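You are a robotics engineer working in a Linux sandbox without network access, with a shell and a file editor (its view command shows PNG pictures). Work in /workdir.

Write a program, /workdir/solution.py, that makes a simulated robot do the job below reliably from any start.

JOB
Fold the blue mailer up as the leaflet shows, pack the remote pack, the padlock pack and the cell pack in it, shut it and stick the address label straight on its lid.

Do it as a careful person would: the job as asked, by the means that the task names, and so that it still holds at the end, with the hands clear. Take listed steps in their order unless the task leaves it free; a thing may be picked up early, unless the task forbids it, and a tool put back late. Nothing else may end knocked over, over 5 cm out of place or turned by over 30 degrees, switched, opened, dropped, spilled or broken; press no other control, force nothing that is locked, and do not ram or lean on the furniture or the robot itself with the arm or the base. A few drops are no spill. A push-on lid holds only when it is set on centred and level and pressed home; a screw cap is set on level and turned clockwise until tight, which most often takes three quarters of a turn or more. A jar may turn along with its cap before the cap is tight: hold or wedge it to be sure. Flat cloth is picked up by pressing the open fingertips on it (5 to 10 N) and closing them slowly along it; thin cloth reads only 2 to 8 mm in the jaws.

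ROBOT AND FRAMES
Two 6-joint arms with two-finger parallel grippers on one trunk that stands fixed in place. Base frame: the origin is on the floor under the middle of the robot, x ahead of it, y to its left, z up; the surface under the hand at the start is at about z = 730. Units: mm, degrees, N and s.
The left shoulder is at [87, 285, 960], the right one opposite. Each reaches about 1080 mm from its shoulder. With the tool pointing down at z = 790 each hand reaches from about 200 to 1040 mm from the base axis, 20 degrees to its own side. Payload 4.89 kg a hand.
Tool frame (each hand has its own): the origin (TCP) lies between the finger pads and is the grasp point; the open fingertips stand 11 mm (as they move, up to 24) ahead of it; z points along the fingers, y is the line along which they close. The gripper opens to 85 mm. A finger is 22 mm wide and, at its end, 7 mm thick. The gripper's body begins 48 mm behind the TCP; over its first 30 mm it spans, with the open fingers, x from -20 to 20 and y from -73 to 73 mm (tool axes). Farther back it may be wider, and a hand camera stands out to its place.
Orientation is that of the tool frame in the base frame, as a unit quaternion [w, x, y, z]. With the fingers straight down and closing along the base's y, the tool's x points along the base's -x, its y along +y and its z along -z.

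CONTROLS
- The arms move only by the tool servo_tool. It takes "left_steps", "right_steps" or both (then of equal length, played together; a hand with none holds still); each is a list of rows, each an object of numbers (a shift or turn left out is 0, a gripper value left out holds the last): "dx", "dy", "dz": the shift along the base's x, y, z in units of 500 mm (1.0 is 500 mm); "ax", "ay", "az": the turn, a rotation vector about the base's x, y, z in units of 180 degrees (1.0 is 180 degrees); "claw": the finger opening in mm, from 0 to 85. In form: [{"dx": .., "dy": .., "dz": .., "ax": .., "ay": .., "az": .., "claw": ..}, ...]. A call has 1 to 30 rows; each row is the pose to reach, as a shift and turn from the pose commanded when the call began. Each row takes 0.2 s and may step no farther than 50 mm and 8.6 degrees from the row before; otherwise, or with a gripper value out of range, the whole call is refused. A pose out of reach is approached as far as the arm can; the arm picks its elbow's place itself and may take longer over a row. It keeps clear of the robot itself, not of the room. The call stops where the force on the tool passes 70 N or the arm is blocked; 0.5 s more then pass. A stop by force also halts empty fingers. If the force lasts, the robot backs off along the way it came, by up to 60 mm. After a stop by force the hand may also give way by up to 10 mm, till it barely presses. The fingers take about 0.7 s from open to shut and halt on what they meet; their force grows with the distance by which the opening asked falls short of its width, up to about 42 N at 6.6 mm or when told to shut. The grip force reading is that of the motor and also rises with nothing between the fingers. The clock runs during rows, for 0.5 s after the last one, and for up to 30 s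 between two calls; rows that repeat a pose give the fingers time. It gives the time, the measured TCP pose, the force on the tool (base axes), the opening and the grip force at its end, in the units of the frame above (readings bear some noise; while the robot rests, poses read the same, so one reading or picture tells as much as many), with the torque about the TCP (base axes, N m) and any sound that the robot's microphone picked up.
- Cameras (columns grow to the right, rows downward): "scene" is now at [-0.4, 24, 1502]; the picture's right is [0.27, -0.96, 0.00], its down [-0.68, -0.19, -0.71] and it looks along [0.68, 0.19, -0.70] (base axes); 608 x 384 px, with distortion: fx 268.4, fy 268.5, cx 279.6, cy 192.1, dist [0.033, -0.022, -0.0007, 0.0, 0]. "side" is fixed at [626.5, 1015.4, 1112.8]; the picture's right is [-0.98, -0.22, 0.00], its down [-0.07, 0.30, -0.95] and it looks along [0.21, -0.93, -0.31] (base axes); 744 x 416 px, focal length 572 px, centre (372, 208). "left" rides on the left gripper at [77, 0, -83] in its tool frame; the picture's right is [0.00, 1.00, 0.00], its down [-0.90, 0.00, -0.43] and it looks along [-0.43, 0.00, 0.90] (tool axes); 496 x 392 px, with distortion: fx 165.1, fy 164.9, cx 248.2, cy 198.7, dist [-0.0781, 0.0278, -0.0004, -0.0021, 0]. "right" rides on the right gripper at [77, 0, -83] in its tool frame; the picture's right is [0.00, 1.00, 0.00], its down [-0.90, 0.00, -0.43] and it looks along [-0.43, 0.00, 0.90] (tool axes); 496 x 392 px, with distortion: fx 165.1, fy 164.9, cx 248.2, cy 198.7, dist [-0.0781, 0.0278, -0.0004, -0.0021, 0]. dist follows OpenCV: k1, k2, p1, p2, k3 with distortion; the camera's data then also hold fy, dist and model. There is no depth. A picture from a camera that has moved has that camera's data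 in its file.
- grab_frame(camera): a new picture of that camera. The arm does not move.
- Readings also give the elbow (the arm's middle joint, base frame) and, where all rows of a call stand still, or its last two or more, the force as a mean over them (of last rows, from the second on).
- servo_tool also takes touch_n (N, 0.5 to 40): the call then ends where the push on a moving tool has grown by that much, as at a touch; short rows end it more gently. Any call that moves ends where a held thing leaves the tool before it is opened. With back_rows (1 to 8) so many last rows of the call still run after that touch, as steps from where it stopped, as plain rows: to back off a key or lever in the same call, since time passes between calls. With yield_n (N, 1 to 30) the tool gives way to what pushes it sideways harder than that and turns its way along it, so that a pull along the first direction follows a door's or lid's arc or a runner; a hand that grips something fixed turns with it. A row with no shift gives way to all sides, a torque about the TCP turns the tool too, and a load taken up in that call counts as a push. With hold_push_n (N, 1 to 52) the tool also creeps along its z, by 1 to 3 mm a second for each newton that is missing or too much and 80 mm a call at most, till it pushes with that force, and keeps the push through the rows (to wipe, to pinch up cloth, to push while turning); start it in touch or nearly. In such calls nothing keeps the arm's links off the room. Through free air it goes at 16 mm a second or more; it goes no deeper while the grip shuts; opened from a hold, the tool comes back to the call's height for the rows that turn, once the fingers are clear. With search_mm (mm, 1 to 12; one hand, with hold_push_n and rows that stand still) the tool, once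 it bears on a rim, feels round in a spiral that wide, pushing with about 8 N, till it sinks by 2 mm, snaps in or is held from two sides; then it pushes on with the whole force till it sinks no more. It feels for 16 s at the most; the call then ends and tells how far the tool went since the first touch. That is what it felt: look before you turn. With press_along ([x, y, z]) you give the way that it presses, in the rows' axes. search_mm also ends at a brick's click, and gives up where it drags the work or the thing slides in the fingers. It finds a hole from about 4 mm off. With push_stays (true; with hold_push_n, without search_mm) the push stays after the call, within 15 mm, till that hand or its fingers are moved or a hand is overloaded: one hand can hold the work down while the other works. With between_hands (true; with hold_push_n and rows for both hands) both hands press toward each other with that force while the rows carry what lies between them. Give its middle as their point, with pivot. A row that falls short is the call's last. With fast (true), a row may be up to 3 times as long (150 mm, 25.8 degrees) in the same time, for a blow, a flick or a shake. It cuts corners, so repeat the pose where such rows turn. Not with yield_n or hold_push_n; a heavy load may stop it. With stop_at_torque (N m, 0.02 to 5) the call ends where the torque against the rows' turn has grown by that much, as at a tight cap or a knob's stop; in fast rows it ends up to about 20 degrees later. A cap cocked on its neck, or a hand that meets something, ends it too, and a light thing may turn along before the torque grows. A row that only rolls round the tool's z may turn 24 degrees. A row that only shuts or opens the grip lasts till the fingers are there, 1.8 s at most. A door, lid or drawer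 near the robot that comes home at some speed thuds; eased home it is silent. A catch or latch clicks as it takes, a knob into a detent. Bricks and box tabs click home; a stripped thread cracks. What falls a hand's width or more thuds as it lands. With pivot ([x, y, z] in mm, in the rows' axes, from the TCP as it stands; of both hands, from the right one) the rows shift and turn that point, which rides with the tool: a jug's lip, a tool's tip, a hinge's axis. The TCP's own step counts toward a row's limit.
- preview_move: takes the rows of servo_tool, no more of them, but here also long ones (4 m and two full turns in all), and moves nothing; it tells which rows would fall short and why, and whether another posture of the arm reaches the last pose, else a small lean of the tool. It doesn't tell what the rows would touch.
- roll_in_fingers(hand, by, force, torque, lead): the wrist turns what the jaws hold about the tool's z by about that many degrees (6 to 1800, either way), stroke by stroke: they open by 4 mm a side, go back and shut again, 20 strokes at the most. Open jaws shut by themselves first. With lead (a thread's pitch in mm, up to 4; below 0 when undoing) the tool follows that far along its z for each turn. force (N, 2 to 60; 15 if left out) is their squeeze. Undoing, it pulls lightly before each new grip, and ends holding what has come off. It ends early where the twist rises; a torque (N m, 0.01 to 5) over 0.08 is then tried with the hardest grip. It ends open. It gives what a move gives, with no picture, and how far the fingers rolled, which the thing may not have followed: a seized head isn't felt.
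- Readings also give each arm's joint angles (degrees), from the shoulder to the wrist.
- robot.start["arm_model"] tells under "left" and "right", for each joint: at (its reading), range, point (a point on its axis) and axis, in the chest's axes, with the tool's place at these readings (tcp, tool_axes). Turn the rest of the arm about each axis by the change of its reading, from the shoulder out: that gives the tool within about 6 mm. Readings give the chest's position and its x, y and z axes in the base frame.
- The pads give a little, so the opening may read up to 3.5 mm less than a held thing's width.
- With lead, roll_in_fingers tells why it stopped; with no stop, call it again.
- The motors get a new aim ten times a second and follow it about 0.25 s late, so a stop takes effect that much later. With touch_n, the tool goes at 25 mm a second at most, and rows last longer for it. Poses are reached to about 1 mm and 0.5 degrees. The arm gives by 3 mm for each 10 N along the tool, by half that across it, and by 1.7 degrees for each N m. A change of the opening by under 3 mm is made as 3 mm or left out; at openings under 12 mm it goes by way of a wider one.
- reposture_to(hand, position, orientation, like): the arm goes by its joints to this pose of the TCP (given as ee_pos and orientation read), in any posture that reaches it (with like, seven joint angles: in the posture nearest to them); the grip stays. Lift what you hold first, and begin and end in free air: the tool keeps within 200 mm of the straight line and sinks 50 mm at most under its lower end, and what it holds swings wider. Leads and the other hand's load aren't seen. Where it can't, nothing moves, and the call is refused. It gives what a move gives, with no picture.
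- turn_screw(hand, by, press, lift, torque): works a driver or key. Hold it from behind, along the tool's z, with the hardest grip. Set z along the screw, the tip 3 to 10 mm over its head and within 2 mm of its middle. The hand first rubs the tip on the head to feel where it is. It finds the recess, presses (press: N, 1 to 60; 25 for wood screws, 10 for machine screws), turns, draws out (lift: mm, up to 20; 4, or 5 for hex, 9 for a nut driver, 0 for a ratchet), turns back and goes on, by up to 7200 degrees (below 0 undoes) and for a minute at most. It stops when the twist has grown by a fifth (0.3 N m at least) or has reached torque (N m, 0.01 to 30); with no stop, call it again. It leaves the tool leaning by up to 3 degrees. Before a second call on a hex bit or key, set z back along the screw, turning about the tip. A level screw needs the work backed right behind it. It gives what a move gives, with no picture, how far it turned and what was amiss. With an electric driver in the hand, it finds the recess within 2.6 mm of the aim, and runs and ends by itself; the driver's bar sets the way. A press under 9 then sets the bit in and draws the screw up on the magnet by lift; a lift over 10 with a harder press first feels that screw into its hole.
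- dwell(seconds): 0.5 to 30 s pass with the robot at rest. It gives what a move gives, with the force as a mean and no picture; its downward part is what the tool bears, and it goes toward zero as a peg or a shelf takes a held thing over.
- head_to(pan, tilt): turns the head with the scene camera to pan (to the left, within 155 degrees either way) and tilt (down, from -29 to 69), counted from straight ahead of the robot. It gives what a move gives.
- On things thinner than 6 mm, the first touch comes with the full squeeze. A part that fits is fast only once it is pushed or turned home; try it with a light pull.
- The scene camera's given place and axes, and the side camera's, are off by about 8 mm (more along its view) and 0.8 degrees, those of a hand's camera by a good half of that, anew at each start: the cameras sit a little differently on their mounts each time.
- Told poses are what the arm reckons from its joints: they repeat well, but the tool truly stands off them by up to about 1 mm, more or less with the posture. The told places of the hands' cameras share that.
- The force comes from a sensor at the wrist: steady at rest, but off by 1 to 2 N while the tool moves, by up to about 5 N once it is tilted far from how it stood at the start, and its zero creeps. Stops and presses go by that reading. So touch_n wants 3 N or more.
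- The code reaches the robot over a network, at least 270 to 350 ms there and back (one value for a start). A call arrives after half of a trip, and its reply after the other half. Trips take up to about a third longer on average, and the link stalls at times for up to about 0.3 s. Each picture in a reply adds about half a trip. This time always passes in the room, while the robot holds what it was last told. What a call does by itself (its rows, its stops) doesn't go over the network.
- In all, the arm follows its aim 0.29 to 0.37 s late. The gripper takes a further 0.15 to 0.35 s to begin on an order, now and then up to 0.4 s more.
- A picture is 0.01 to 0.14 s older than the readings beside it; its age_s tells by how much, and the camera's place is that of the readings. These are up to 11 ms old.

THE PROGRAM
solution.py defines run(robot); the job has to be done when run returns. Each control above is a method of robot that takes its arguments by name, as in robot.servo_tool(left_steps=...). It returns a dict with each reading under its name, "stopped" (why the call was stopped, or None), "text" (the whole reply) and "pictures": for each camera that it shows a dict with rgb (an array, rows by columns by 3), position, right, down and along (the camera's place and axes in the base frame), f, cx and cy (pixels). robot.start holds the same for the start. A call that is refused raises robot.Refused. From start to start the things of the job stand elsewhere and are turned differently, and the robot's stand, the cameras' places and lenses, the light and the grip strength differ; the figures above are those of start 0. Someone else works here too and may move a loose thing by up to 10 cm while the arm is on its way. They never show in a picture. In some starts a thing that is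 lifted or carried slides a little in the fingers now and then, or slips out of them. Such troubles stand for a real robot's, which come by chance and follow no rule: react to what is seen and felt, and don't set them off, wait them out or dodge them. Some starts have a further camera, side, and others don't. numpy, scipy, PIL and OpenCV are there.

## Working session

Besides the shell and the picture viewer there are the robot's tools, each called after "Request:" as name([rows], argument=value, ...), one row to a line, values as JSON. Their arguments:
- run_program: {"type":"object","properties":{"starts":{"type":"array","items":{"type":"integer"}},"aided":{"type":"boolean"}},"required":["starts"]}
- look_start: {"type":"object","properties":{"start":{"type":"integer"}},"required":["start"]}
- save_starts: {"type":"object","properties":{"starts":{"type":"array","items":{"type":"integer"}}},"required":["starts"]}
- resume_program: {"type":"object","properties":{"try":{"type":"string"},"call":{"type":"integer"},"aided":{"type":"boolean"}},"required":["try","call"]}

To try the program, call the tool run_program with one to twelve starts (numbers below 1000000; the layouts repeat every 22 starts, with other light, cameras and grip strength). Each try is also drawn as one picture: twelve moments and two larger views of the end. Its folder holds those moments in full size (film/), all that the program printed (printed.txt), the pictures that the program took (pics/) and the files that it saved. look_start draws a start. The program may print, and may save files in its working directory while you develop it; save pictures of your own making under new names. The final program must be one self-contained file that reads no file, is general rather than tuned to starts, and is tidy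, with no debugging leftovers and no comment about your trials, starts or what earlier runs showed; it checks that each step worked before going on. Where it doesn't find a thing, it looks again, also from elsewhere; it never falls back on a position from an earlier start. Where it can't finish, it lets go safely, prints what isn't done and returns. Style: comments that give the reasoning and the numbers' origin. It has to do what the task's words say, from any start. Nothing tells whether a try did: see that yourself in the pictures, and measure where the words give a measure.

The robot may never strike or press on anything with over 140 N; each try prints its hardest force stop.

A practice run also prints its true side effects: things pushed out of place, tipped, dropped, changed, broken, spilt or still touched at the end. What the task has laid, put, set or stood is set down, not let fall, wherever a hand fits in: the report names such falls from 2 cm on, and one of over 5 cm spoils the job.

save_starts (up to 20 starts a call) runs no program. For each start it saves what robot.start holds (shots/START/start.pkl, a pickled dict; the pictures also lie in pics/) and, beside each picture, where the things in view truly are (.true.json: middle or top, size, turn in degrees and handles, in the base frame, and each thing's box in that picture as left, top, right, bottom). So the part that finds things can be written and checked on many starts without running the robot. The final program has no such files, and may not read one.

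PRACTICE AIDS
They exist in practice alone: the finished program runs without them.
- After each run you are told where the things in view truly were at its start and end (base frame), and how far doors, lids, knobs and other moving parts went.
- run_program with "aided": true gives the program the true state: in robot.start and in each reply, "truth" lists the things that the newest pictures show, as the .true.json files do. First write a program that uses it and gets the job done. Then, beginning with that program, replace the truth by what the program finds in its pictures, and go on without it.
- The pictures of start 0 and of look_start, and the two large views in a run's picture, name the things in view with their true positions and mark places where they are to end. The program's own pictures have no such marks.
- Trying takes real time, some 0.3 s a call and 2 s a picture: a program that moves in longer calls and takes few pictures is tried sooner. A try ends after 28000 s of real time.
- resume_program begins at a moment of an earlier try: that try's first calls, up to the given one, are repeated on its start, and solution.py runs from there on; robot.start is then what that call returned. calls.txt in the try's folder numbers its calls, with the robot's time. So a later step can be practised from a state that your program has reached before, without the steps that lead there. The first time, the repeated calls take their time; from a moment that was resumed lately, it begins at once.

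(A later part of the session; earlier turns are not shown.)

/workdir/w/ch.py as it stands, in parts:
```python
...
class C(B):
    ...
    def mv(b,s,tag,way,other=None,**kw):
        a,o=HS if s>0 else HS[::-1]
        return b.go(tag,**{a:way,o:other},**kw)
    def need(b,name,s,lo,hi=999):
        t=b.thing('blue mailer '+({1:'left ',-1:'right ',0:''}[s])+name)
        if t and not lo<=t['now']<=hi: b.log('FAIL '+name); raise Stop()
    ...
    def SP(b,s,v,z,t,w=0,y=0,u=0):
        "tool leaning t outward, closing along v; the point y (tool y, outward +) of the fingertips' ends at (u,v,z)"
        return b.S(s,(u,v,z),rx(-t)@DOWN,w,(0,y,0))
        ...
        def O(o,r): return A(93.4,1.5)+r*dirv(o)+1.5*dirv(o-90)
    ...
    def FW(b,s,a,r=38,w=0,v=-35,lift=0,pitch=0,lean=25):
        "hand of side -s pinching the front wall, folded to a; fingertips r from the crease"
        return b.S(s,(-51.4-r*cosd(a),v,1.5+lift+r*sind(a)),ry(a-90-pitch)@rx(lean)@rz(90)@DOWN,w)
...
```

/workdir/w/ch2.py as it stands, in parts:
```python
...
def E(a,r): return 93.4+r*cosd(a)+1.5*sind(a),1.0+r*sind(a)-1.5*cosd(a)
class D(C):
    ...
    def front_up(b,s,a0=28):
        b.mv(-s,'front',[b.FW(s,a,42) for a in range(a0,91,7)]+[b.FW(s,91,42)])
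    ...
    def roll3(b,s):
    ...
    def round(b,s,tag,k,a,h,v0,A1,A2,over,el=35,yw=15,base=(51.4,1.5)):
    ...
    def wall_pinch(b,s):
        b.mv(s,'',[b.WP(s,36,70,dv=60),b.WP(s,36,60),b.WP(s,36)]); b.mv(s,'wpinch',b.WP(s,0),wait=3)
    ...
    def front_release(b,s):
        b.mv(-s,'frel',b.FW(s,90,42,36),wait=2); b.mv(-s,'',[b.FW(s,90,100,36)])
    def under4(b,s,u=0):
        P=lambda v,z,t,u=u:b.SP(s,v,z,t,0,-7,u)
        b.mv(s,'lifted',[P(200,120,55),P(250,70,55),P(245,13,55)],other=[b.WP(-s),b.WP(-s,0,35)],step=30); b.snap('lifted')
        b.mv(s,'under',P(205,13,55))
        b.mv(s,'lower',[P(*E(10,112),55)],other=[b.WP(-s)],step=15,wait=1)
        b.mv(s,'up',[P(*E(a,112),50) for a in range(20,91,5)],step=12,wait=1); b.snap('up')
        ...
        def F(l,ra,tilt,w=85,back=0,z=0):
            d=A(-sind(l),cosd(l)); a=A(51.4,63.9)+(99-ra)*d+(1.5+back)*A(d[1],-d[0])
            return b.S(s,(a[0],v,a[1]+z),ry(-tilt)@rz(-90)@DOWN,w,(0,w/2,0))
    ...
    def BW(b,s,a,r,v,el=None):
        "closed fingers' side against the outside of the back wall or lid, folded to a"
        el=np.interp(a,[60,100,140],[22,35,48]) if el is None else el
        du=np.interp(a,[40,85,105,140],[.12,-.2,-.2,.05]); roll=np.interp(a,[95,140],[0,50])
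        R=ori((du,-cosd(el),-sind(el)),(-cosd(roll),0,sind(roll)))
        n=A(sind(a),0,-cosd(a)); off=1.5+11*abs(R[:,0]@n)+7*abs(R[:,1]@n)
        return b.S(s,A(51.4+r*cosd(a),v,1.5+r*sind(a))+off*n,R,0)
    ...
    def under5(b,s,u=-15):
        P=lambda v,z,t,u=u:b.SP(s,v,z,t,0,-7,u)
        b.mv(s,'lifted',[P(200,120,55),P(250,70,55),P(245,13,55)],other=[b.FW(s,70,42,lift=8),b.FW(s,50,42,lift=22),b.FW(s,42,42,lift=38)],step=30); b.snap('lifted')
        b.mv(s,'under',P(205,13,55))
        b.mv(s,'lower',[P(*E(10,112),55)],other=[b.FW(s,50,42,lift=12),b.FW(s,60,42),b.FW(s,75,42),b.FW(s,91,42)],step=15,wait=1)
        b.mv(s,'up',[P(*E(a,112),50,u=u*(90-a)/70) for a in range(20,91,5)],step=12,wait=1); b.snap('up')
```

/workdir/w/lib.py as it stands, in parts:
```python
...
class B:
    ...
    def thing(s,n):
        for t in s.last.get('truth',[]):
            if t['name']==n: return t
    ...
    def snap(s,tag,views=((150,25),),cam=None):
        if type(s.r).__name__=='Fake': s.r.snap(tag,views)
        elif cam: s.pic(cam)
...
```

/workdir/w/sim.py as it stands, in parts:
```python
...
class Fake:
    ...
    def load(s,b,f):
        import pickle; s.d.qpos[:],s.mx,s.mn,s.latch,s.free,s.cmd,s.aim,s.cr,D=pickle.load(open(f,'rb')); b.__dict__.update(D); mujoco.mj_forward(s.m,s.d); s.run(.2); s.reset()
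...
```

View /workdir/w/m.jpg

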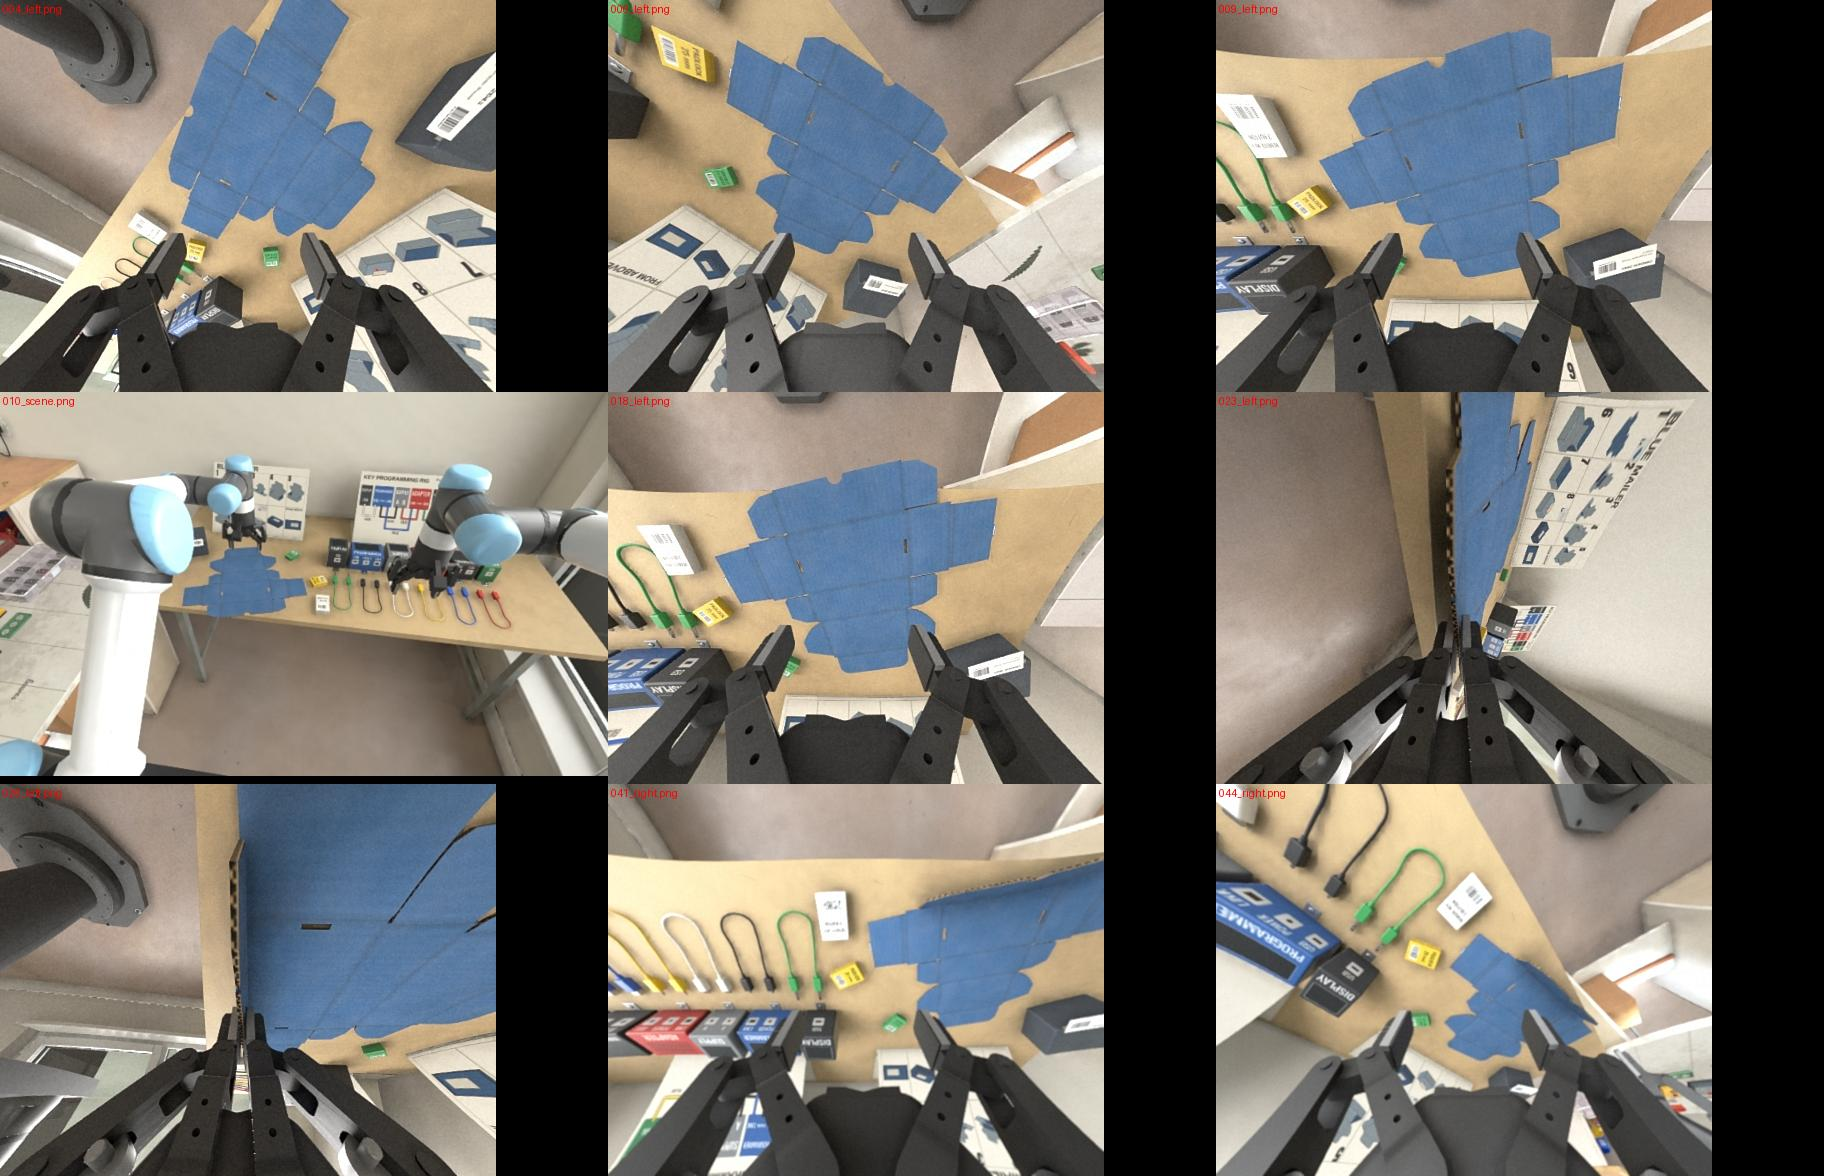

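```bash
cd /workdir/w; cat >> ch2.py <<'E'
    def nudge2(b,s,a0=48,top=96,tag='nudge'):
        P=lambda a,v=104:b.BW(s,a,110,v)
        b.mv(s,'',[P(a0+25,200),P(a0,170),P(a0)]); b.mv(s,tag,[P(a) for a in range(a0,top+1,6)],step=20); b.snap(tag)
        b.mv(s,tag+'off',[P(a) for a in range(top-4,72,-2)]+[P(64),P(64,170),P(85,200)],step=25)
    def side_off(b,s):
        P=lambda v,z,t:b.SP(s,v,z,t,0,-7,0)
        b.mv(s,'sideoff',[P(*E(a,112),50) for a in range(80,29,-10)]+[P(*E(28,150),50)],step=25)
    def side_on(b,s):
        P=lambda v,z,t:b.SP(s,v,z,t,0,-7,0)
        b.mv(s,'',[P(*E(35,165),50),P(*E(22,150),50),P(*E(22,112),50)]); b.mv(s,'up',[P(*E(a,112),50) for a in range(30,91,5)],step=12,wait=1)
E
cat > t7.py <<'E'
from ch2 import *; from sim import *
r=Fake(y=200); b=D(r); r.load(b,'s1b.pk'); s=-1
V=((250,20),)
b.snap=lambda t,cam=None:None
b.front_up(s)
b.round(s,'fear',-1,90,30,89.8,34,28,2)
b.round(s,'bear',1,84,14,89.8,37,30,4)
print('--')
b.under5(s); b.side_off(s); b.nudge2(s); b.side_on(s)
E
python3 t7.py | sed -n '/--/,$p' | cut -c1-290 | sed -E 's/ L\([^ ]*//; s/ frontwall~Lpad:[0-9]+//'
cd ..; cat > solution.py <<'E'
import sys; sys.path.insert(0,'/workdir/w')
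from ch2 import *
def run(robot):
    b=D(robot); b.O=A(686,200,730); b.F=rz(-1); b.claw['left']=0; s=-1
    try:
        m=b.thing('blue mailer'); b.O[:2]=m['centre'][:2]; b.O-=b.F@A(2,1,0); b.log('start')
        b.under5(s); b.side_off(s); b.nudge2(s); b.side_on(s); b.roll3(s); b.nudge2(s); b.need('wall top',s,74)
        b.mv(1,'f93',b.FW(s,94,42),wait=1); b.mv(1,'',b.FW(s,90,42))
        b.wall_pinch(s); b.front_release(s); s=1
        b.round(s,'bear',1,89,30,89.8,34,28,2)
        b.round(s,'fear',-1,89,30,89.8,34,28,2)
        b.under4(s); b.roll3(s); b.pic('side')
    except Stop: pass
E
```

```text
--
#28 lifted R(-15,-249,7)F(0,0,0)w0 M(-2,1,36)y0 t5 RbE=99 RfE=103 b=80 f=37
#29 under R(-15,-209,7)F(0,0,0)w0 M(-2,1,37)y0 t5 RbE=99 RfE=103 b=80 f=37
#30 lower R(-15,-208,13)F(0,0,-1)w-0 M(0,0,3)y-0 t2 RI=4 RO=8 RT=5 RbE=99 RfE=103 b=80 f=89 Rinnerwall~Rpad:1
#31 up R(0,-100,108)F(0,-1,0)w-0 M(0,1,3)y0 t2 RI=4 RO=86 RT=5 RbE=99 RfE=103 b=81 f=89 Rinnerwall~Rpad:1
#32 sideoff R(0,-231,65)F(0,0,0)w-0 M(0,1,3)y-0 t2 RO=42 RbE=99 RfE=103 b=81 f=89 Rinnerwall~Rpad:1
#34 nudge R(53,-104,112)F(2,0,0)w0 M(-1,0,4)y-0 t1 RO=42 RbE=99 RfE=103 RlidW=6 b=92 f=90 lid=6 sing0.40 Rlidwing~Rpad:2
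#35 nudgeoff R(74,-200,110)F(0,0,0)w-0 M(0,1,4)y-0 t2 RO=42 RbE=99 RfE=103 b=81 f=88 sing0.40 Rlidwing~Rpad:1
#37 up R(0,-100,108)F(0,-1,0)w-0 M(0,1,4)y0 t2 RI=4 RO=86 RT=5 RbE=99 RfE=103 b=81 f=88 Rinnerwall~Rpad:1
```

Request:
resume_program(try="024_start2", call=46, aided=true)

```text
start 2: the program ran to its end; ended at 294 s after 66 calls; force stops 0; side effects: order box right side is still touched; order box right inner is still touched; picture: runs/026_start2/film.png
truly, at the start (base frame, mm): blue mailer middle [773.0, 171.0, 731.0], turned -91.0 degrees; remote pack middle [723.0, -89.0, 739.0], turned -84.0 degrees; blue mailer inside top [777.0, 171.0, 733.0], turned -91.0 degrees; padlock pack middle [910.0, -1.0, 738.0], turned 45.0 degrees; cell pack middle [658.0, 10.0, 738.0], turned -90.0 degrees; address label middle [926.0, 446.0, 806.0], turned -72.0 degrees; blue mailer left front ear middle [694.0, 285.0, 731.0], turned to -0.0 degrees (shut 90.0, open 0.0); green lead middle [727.0, -170.0, 734.0]; blue mailer left inner wall middle [777.0, 365.0, 731.0], turned to -0.0 degrees (shut 90.0, open 0.0); blue mailer left wall top middle [776.0, 331.0, 731.0], turned to -0.0 degrees (shut 90.0, open 0.0); blue mailer left outer wall middle [776.0, 296.0, 731.0], turned to -0.0 degrees (shut 90.0, open 0.0); blue mailer right front ear middle [689.0, 60.0, 731.0], turned to -0.0 degrees (shut 90.0, open 0.0); blue mailer front wall middle [690.0, 173.0, 731.0], turned to 0.0 degrees (shut 90.0, open 0.0); black lead middle [726.0, -275.0, 734.0]; blue mailer right inner wall middle [769.0, -23.0, 731.0], turned to -0.0 degrees (shut 90.0, open 0.0); blue mailer right wall top middle [770.0, 11.0, 731.0], turned to -0.0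 degrees (shut 90.0, open 0.0)
truly, at the end (base frame, mm): blue mailer middle [694.0, 201.0, 732.0], turned -91.0 degrees; remote pack middle [724.0, -89.0, 739.0], turned -86.0 degrees; blue mailer inside top [698.0, 201.0, 733.0], turned -91.0 degrees; padlock pack middle [910.0, -1.0, 738.0], turned 45.0 degrees; cell pack middle [606.0, 13.0, 738.0], turned -89.0 degrees; address label middle [926.0, 446.0, 806.0], turned -72.0 degrees; blue mailer right wall top middle [692.0, 111.0, 796.0], turned to 71.6 degrees (shut 90.0, open 0.0); blue mailer right inner wall middle [692.0, 114.0, 766.0], turned to 108.6 degrees (shut 90.0, open 0.0); blue mailer right outer wall middle [692.0, 108.0, 763.0], turned to 89.9 degrees (shut 90.0, open 0.0); blue mailer right front ear middle [658.0, 112.0, 765.0], turned to 89.5 degrees (shut 90.0, open 0.0); blue mailer right back ear middle [726.0, 111.0, 765.0], turned to 89.5 degrees (shut 90.0, open 0.0); blue mailer left inner wall middle [696.0, 317.0, 794.0], turned to 64.4 degrees (shut 90.0, open 0.0); blue mailer left lid wing middle [762.0, 305.0, 843.0], turned to 0.6 degrees (shut 90.0, open 0.0); blue mailer left front ear middle [662.0, 293.0, 765.0], turned to 87.2 degrees (shut 90.0, open 0.0); blue mailer left back ear middle [729.0, 293.0, 764.0], turned to 85.0 degrees (shut 90.0, open 0.0); blue mailer left wall top middle [696.0, 343.0, 775.0], turned to 45.4 degrees (shut 90.0, open 0.0)
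truly, parts that move: blue mailer left front ear turns from 90 (shut) to 0 (open) degrees: -0 at the start, -0 to 170 on the way, 87.2 at the end; blue mailer left inner wall turns from 90 (shut) to 0 (open) degrees: -0 at the start, -0 to 110.5 on the way, 64.4 at the end; blue mailer left wall top turns from 90 (shut) to 0 (open) degrees: -0 at the start, -0 to 79.8 on the way, 45.4 at the end; blue mailer left outer wall turns from 90 (shut) to 0 (open) degrees: -0 at the start, -0 to 92 on the way, 31.6 at the end; blue mailer right front ear turns from 90 (shut) to 0 (open) degrees: -0 at the start, -0 to 172 on the way, 89.5 at the end; blue mailer front wall turns from 90 (shut) to 0 (open) degrees: 0 at the start, 0 to 91.2 on the way, 81 at the end; blue mailer right inner wall turns from 90 (shut) to 0 (open) degrees: -0 at the start, -0 to 109.7 on the way, 108.6 at the end; blue mailer right wall top turns from 90 (shut) to 0 (open) degrees: -0 at the start, -0 to 81.8 on the way, 71.6 at the end
```

```bash
cd /workdir; w/lg | sed -E 's/ (R|L)(I|O|T|fE|bE)=(88|89|90|91|92)//g' | cut -c1-160
```

```text
/workdir/runs/026_start2
#0 start L(-50,34,49)F(0,2,11)w4 R(15,-161,45)F(0,1,-1)w0 M(2,1,1)y-1 b=70 f=89
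#1 lifted L(-84,34,62)F(-1,-3,-1)w3 R(-14,-249,8)F(-1,0,4)w0 M(3,1,23)y-1 t7 f=36
#2 under L(-84,34,62)F(-1,-3,-1)w3 R(-15,-209,7)F(0,-1,0)w0 M(3,1,24)y-1 t6 RO=3 f=36
#3 lower L(-48,34,46)F(3,-2,17)w4 R(-15,-208,13)F(0,0,-1)w0 M(7,1,1)y0 RI=5 RO=10 RT=6 b=70 f=86
#4 up L(-48,34,46)F(4,-3,17)w4 R(0,-99,108)F(0,0,0)w0 M(7,1,1)y0 RI=6 RO=84 RT=7 b=70 f=87
#5 sideoff L(-48,34,46)F(4,-3,17)w4 R(1,-230,65)F(-1,1,-1)w0 M(7,1,1)y0 RO=39 b=70 f=87
#7 nudge L(-49,34,46)F(2,-2,16)w4 R(53,-103,112)F(2,0,0)w0 M(5,1,2)y-1 t1 RO=39 RlidW=10 b=93 f=88 lid=6
#8 nudgeoff L(-49,34,46)F(3,-1,16)w4 R(74,-199,111)F(0,0,0)w0 M(5,1,1)y-1 b=81 f=88
#10 up L(-49,34,46)F(3,0,15)w4 R(0,-99,108)F(0,-1,0)w0 M(5,1,1)y-1 RI=3 RO=86 RT=4 b=81 f=87
#11 open L(-49,34,46)F(3,0,15)w4 R(0,-119,84)F(0,-1,0)w68 M(5,1,1)y-1 RI=3 RO=87 RT=4 b=81 f=87
#12 x50 L(-49,34,46)F(3,-1,16)w4 R(0,-76,73)F(0,-2,0)w68 M(5,1,1)y-1 RI=13 RT=36 f=87
#13 two L(-49,34,46)F(3,0,15)w4 R(0,-72,68)F(0,-1,1)w69 M(5,1,1)y-1 RI=13 RT=45 b=81 f=87
#14   (left) L(-49,34,46)F(0,-1,0)w4 R(0,-73,34)F(-2,1,2)w42 STOP:stopped in row 14 (right hand): the held thing left the tool M(4,1,2)y-1 RI=57 RT=77 b=82 f=88
#15 x135 L(-49,34,46)F(1,-2,1)w3 R(0,-74,33)F(-1,2,1)w42 M(4,1,2)y-1 RI=58 RT=78 b=82 f=88
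#16 down L(-49,34,46)F(1,-1,1)w3 R(0,-78,9)F(0,1,1)w35 M(4,2,2)y-1 RI=75 RT=82 b=81 f=89
#17 w28 L(-49,35,46)F(1,-1,2)w3 R(0,-81,9)F(-1,1,-1)w28 M(4,1,2)y-1 RI=81 RT=82 b=82 f=89
#18 w22 L(-49,35,46)F(0,-1,0)w3 R(0,-84,9)F(1,2,0)w23 M(3,1,2)y-1 RT=78 b=82 f=89
#19 w16 L(-49,34,46)F(1,-4,1)w3 R(0,-86,9)F(-1,3,0)w17 M(4,1,2)y-1 RI=99 RT=74 b=82 f=89
#20 w10 L(-49,34,46)F(1,-2,-1)w3 R(0,-90,9)F(-1,3,2)w9 M(4,1,2)y-1 RI=110 RT=70 b=81 f=89
#21 w0 L(-49,34,46)F(1,-3,1)w3 R(0,-90,9)F(-1,4,0)w9 M(4,1,2)y-1 RI=110 RT=71 b=81 f=89
#23 open L(-49,35,46)F(0,-1,1)w3 R(0,-90,9)F(0,1,0)w30 M(4,1,2)y-1 RI=108 RT=71 b=81 f=89
#24 away L(-49,35,46)F(0,-1,1)w3 R(0,-90,85)F(0,1,0)w30 M(4,1,2)y-1 RI=108 RT=71 f=89
#26 top L(-49,35,46)F(1,-1,-1)w3 R(0,-87,67)F(-3,0,13)w0 M(4,1,2)y-1 RI=103 RT=76 f=89
#27 off L(-49,35,46)F(0,-1,1)w3 R(0,-89,85)F(0,0,-1)w0 M(4,1,2)y-1 RI=105 RT=74 f=89
#29 nudge L(-49,35,46)F(-1,0,2)w3 R(53,-105,112)F(2,-1,0)w0 M(2,1,2)y-1 t1 RI=105 RT=74 RlidW=9 b=91 f=90 lid=6
#30 nudgeoff L(-49,35,46)F(0,-1,2)w3 R(74,-200,111)F(0,1,0)w0 M(3,1,2)y-1 RT=74 b=91 f=89
#31 f93 L(-48,35,46)F(-2,-2,9)w4 R(74,-200,110)F(0,0,0)w0 M(3,1,1)y-1 RT=74 b=82 f=91
#34 wpinch L(-50,34,46)F(2,-4,7)w3 R(-5,-90,31)F(-1,3,0)w10 M(3,1,2)y-1 RI=106 RT=75 b=82 f=88
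#35 frel L(-52,36,43)F(0,-1,0)w36 R(-5,-91,31)F(0,1,-1)w10 M(3,0,2)y-1 RI=106 RT=75 b=82 f=82
#38 bear90 L(24,92,32)F(0,-1,0)w0 R(-5,-90,31)F(-1,-1,-1)w10 M(2,1,2)y-1 LbE=96 RI=106 RT=74
#39 bear L(39,60,31)F(-1,-3,0)w0 R(-5,-91,31)F(1,0,-1)w10 M(3,1,2)y-1 LbE=163 RI=106 RT=74 b=82
#40 bearoff L(16,160,57)F(-1,-3,0)w0 R(-5,-90,31)F(0,0,-1)w10 M(3,1,2)y-1 LbE=86 RI=106 RT=74
#42 fear90 L(-24,92,31)F(0,-1,0)w0 R(-5,-90,32)F(1,-1,-2)w10 M(4,0,2)y-2 LbE=86 LfE=95 RI=106 RT=74
#43 fear L(-38,60,31)F(2,-1,0)w0 R(-5,-90,32)F(-1,0,-1)w10 M(2,1,2)y-1 LbE=86 LfE=170 RI=106 RT=74 f=81
#44 fearoff L(-16,161,56)F(1,-3,-1)w0 R(-5,-90,32)F(-1,1,-1)w10 M(3,1,2)y-1 RI=106 RT=74
#45 lifted L(0,249,6)F(0,-2,0)w0 R(-5,-91,66)F(-1,0,-2)w10 M(2,0,36)y-1 RI=107 RT=73 b=82 f=81
#46 under L(0,209,6)F(0,-2,-1)w0 R(-5,-91,66)F(0,1,-1)w9 M(2,0,36)y-1 RI=107 RT=73 f=81
#47 lower L(0,209,13)F(1,-2,-1)w0 R(-5,-91,32)F(0,0,-2)w9 M(3,0,2)y-1 LI=5 LO=10 LT=6 RI=106 RT=74 f=81
#48 up L(0,100,107)F(0,-1,0)w0 R(-5,-91,32)F(0,-1,-1)w9 M(3,0,2)y-1 LI=6 LO=84 LT=7 RI=107 RT=74
#49 open L(0,121,83)F(0,-2,0)w68 R(-5,-91,32)F(-1,-1,0)w9 M(3,0,2)y-1 LI=4 LO=85 LT=5 RI=107 RT=73
#50 x50 L(0,77,72)F(0,0,1)w68 R(-5,-91,32)F(-2,-2,2)w9 M(3,0,2)y-1 LI=13 LT=33 LbE=103 LfE=102 RI=107 RT=73
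#51 two L(0,73,67)F(-1,-1,1)w68 R(-5,-91,32)F(-1,-1,-1)w9 M(3,0,2)y-1 LI=13 LT=43 LbE=102 LfE=102 RI=107 RT=73
#52 x135 L(0,75,33)F(0,0,2)w42 R(-5,-91,32)F(1,0,-1)w9 M(3,0,2)y-1 LI=54 LT=80 LfE=93 RI=107 RT=73
#53 down L(0,79,9)F(0,1,1)w33 R(-5,-91,32)F(0,0,-1)w9 M(3,0,2)y-1 LI=77 LT=80 LbE=93 LfE=93 RI=107 RT=73
#54 w28 L(0,81,8)F(-1,2,1)w27 R(-5,-91,32)F(-1,-2,0)w9 M(3,0,2)y-1 LI=83 LT=80 RI=107 RT=73
#55 w22 L(0,85,8)F(-1,1,1)w21 R(-5,-91,32)F(0,0,-1)w9 M(3,0,2)y-1 LT=80 RI=107 RT=73
#56   (left) L(1,87,8)F(-1,1,0)w16 R(-5,-91,32)F(-1,-1,-1)w9 STOP:stopped in row 3 (left hand): the held thing left the tool;  M(3,0,2)y-1 LI=109 LT=70 RI=108 R
#57 w16 L(0,87,8)F(0,1,-1)w16 R(-5,-91,32)F(-1,-2,-1)w9 M(2,0,2)y-1 LI=109 LT=70 RI=108 RT=73
#58 w10 L(0,90,9)F(-1,1,-1)w11 R(-5,-91,32)F(0,-1,-1)w9 M(3,0,2)y-1 LI=109 LT=69 RI=108 RT=73
#59 w0 L(0,90,9)F(-1,2,0)w9 R(-5,-91,32)F(0,-2,-1)w9 M(3,0,2)y-1 LI=110 LT=70 RI=108 RT=73
#61 open L(0,90,10)F(0,-1,0)w30 R(-5,-90,32)F(0,1,-2)w9 M(3,1,2)y-1 LI=102 LT=66 RI=108 RT=72
#62 away L(0,90,85)F(0,0,0)w30 R(-5,-91,32)F(-1,1,-2)w9 M(3,0,2)y-1 LI=64 LT=45 LbE=86 LfE=87 RI=108 RT=72
#64 top L(1,87,66)F(0,0,12)w0 R(-5,-91,32)F(-2,0,-1)w9 M(3,0,2)y-1 LI=75 LO=32 LbE=85 LfE=87 RI=108 RT=72
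#65 off L(0,88,85)F(0,0,0)w0 R(-5,-91,32)F(-1,0,-1)w9 M(3,0,2)y-1 LI=64 LT=45 LbE=85 LfE=87 RI=109 RT=72
```

```bash
cd /workdir; ls; ls w runs; cat solution.py
```

```text
pics
runs
shots
solution.py
start0
w
runs:
003_start2
004_start2
005_start2
006_start2
007_start2
008_start2
009_start2
010_start2
011_start2
012_start2
013_start2
014_start2
015_start2
016_start2
017_start2
018_start2
019_start2
020_start2
021_start2
022_start2
023_start2
024_start2
025_start1
025_start12
025_start18
025_start20
025_start7
026_start2

w:
__pycache__
ch.py
ch2.py
last
lay.png
lay.py
leaf.png
lg
lib.py
lib0.py
m.jpg
mont.py
ortho.py
parts.py
s1.pk
s1b.pk
s2.pk
s3.pk
sides.png
sim.py
summ.py
t1.py
t2.py
t3.py
t4.py
t5.py
t6.py
t7.py
t7b.py
t8.py
import sys; sys.path.insert(0,'/workdir/w')
from ch2 import *
def run(robot):
    b=D(robot); b.O=A(686,200,730); b.F=rz(-1); b.claw['left']=0; s=-1
    try:
        m=b.thing('blue mailer'); b.O[:2]=m['centre'][:2]; b.O-=b.F@A(2,1,0); b.log('start')
        b.under5(s); b.side_off(s); b.nudge2(s); b.side_on(s); b.roll3(s); b.nudge2(s); b.need('wall top',s,74)
        b.mv(1,'f93',b.FW(s,94,42),wait=1); b.mv(1,'',b.FW(s,90,42))
        b.wall_pinch(s); b.front_release(s); s=1
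        b.round(s,'bear',1,89,30,89.8,34,28,2)
        b.round(s,'fear',-1,89,30,89.8,34,28,2)
        b.under4(s); b.roll3(s); b.pic('side')
    except Stop: pass
```

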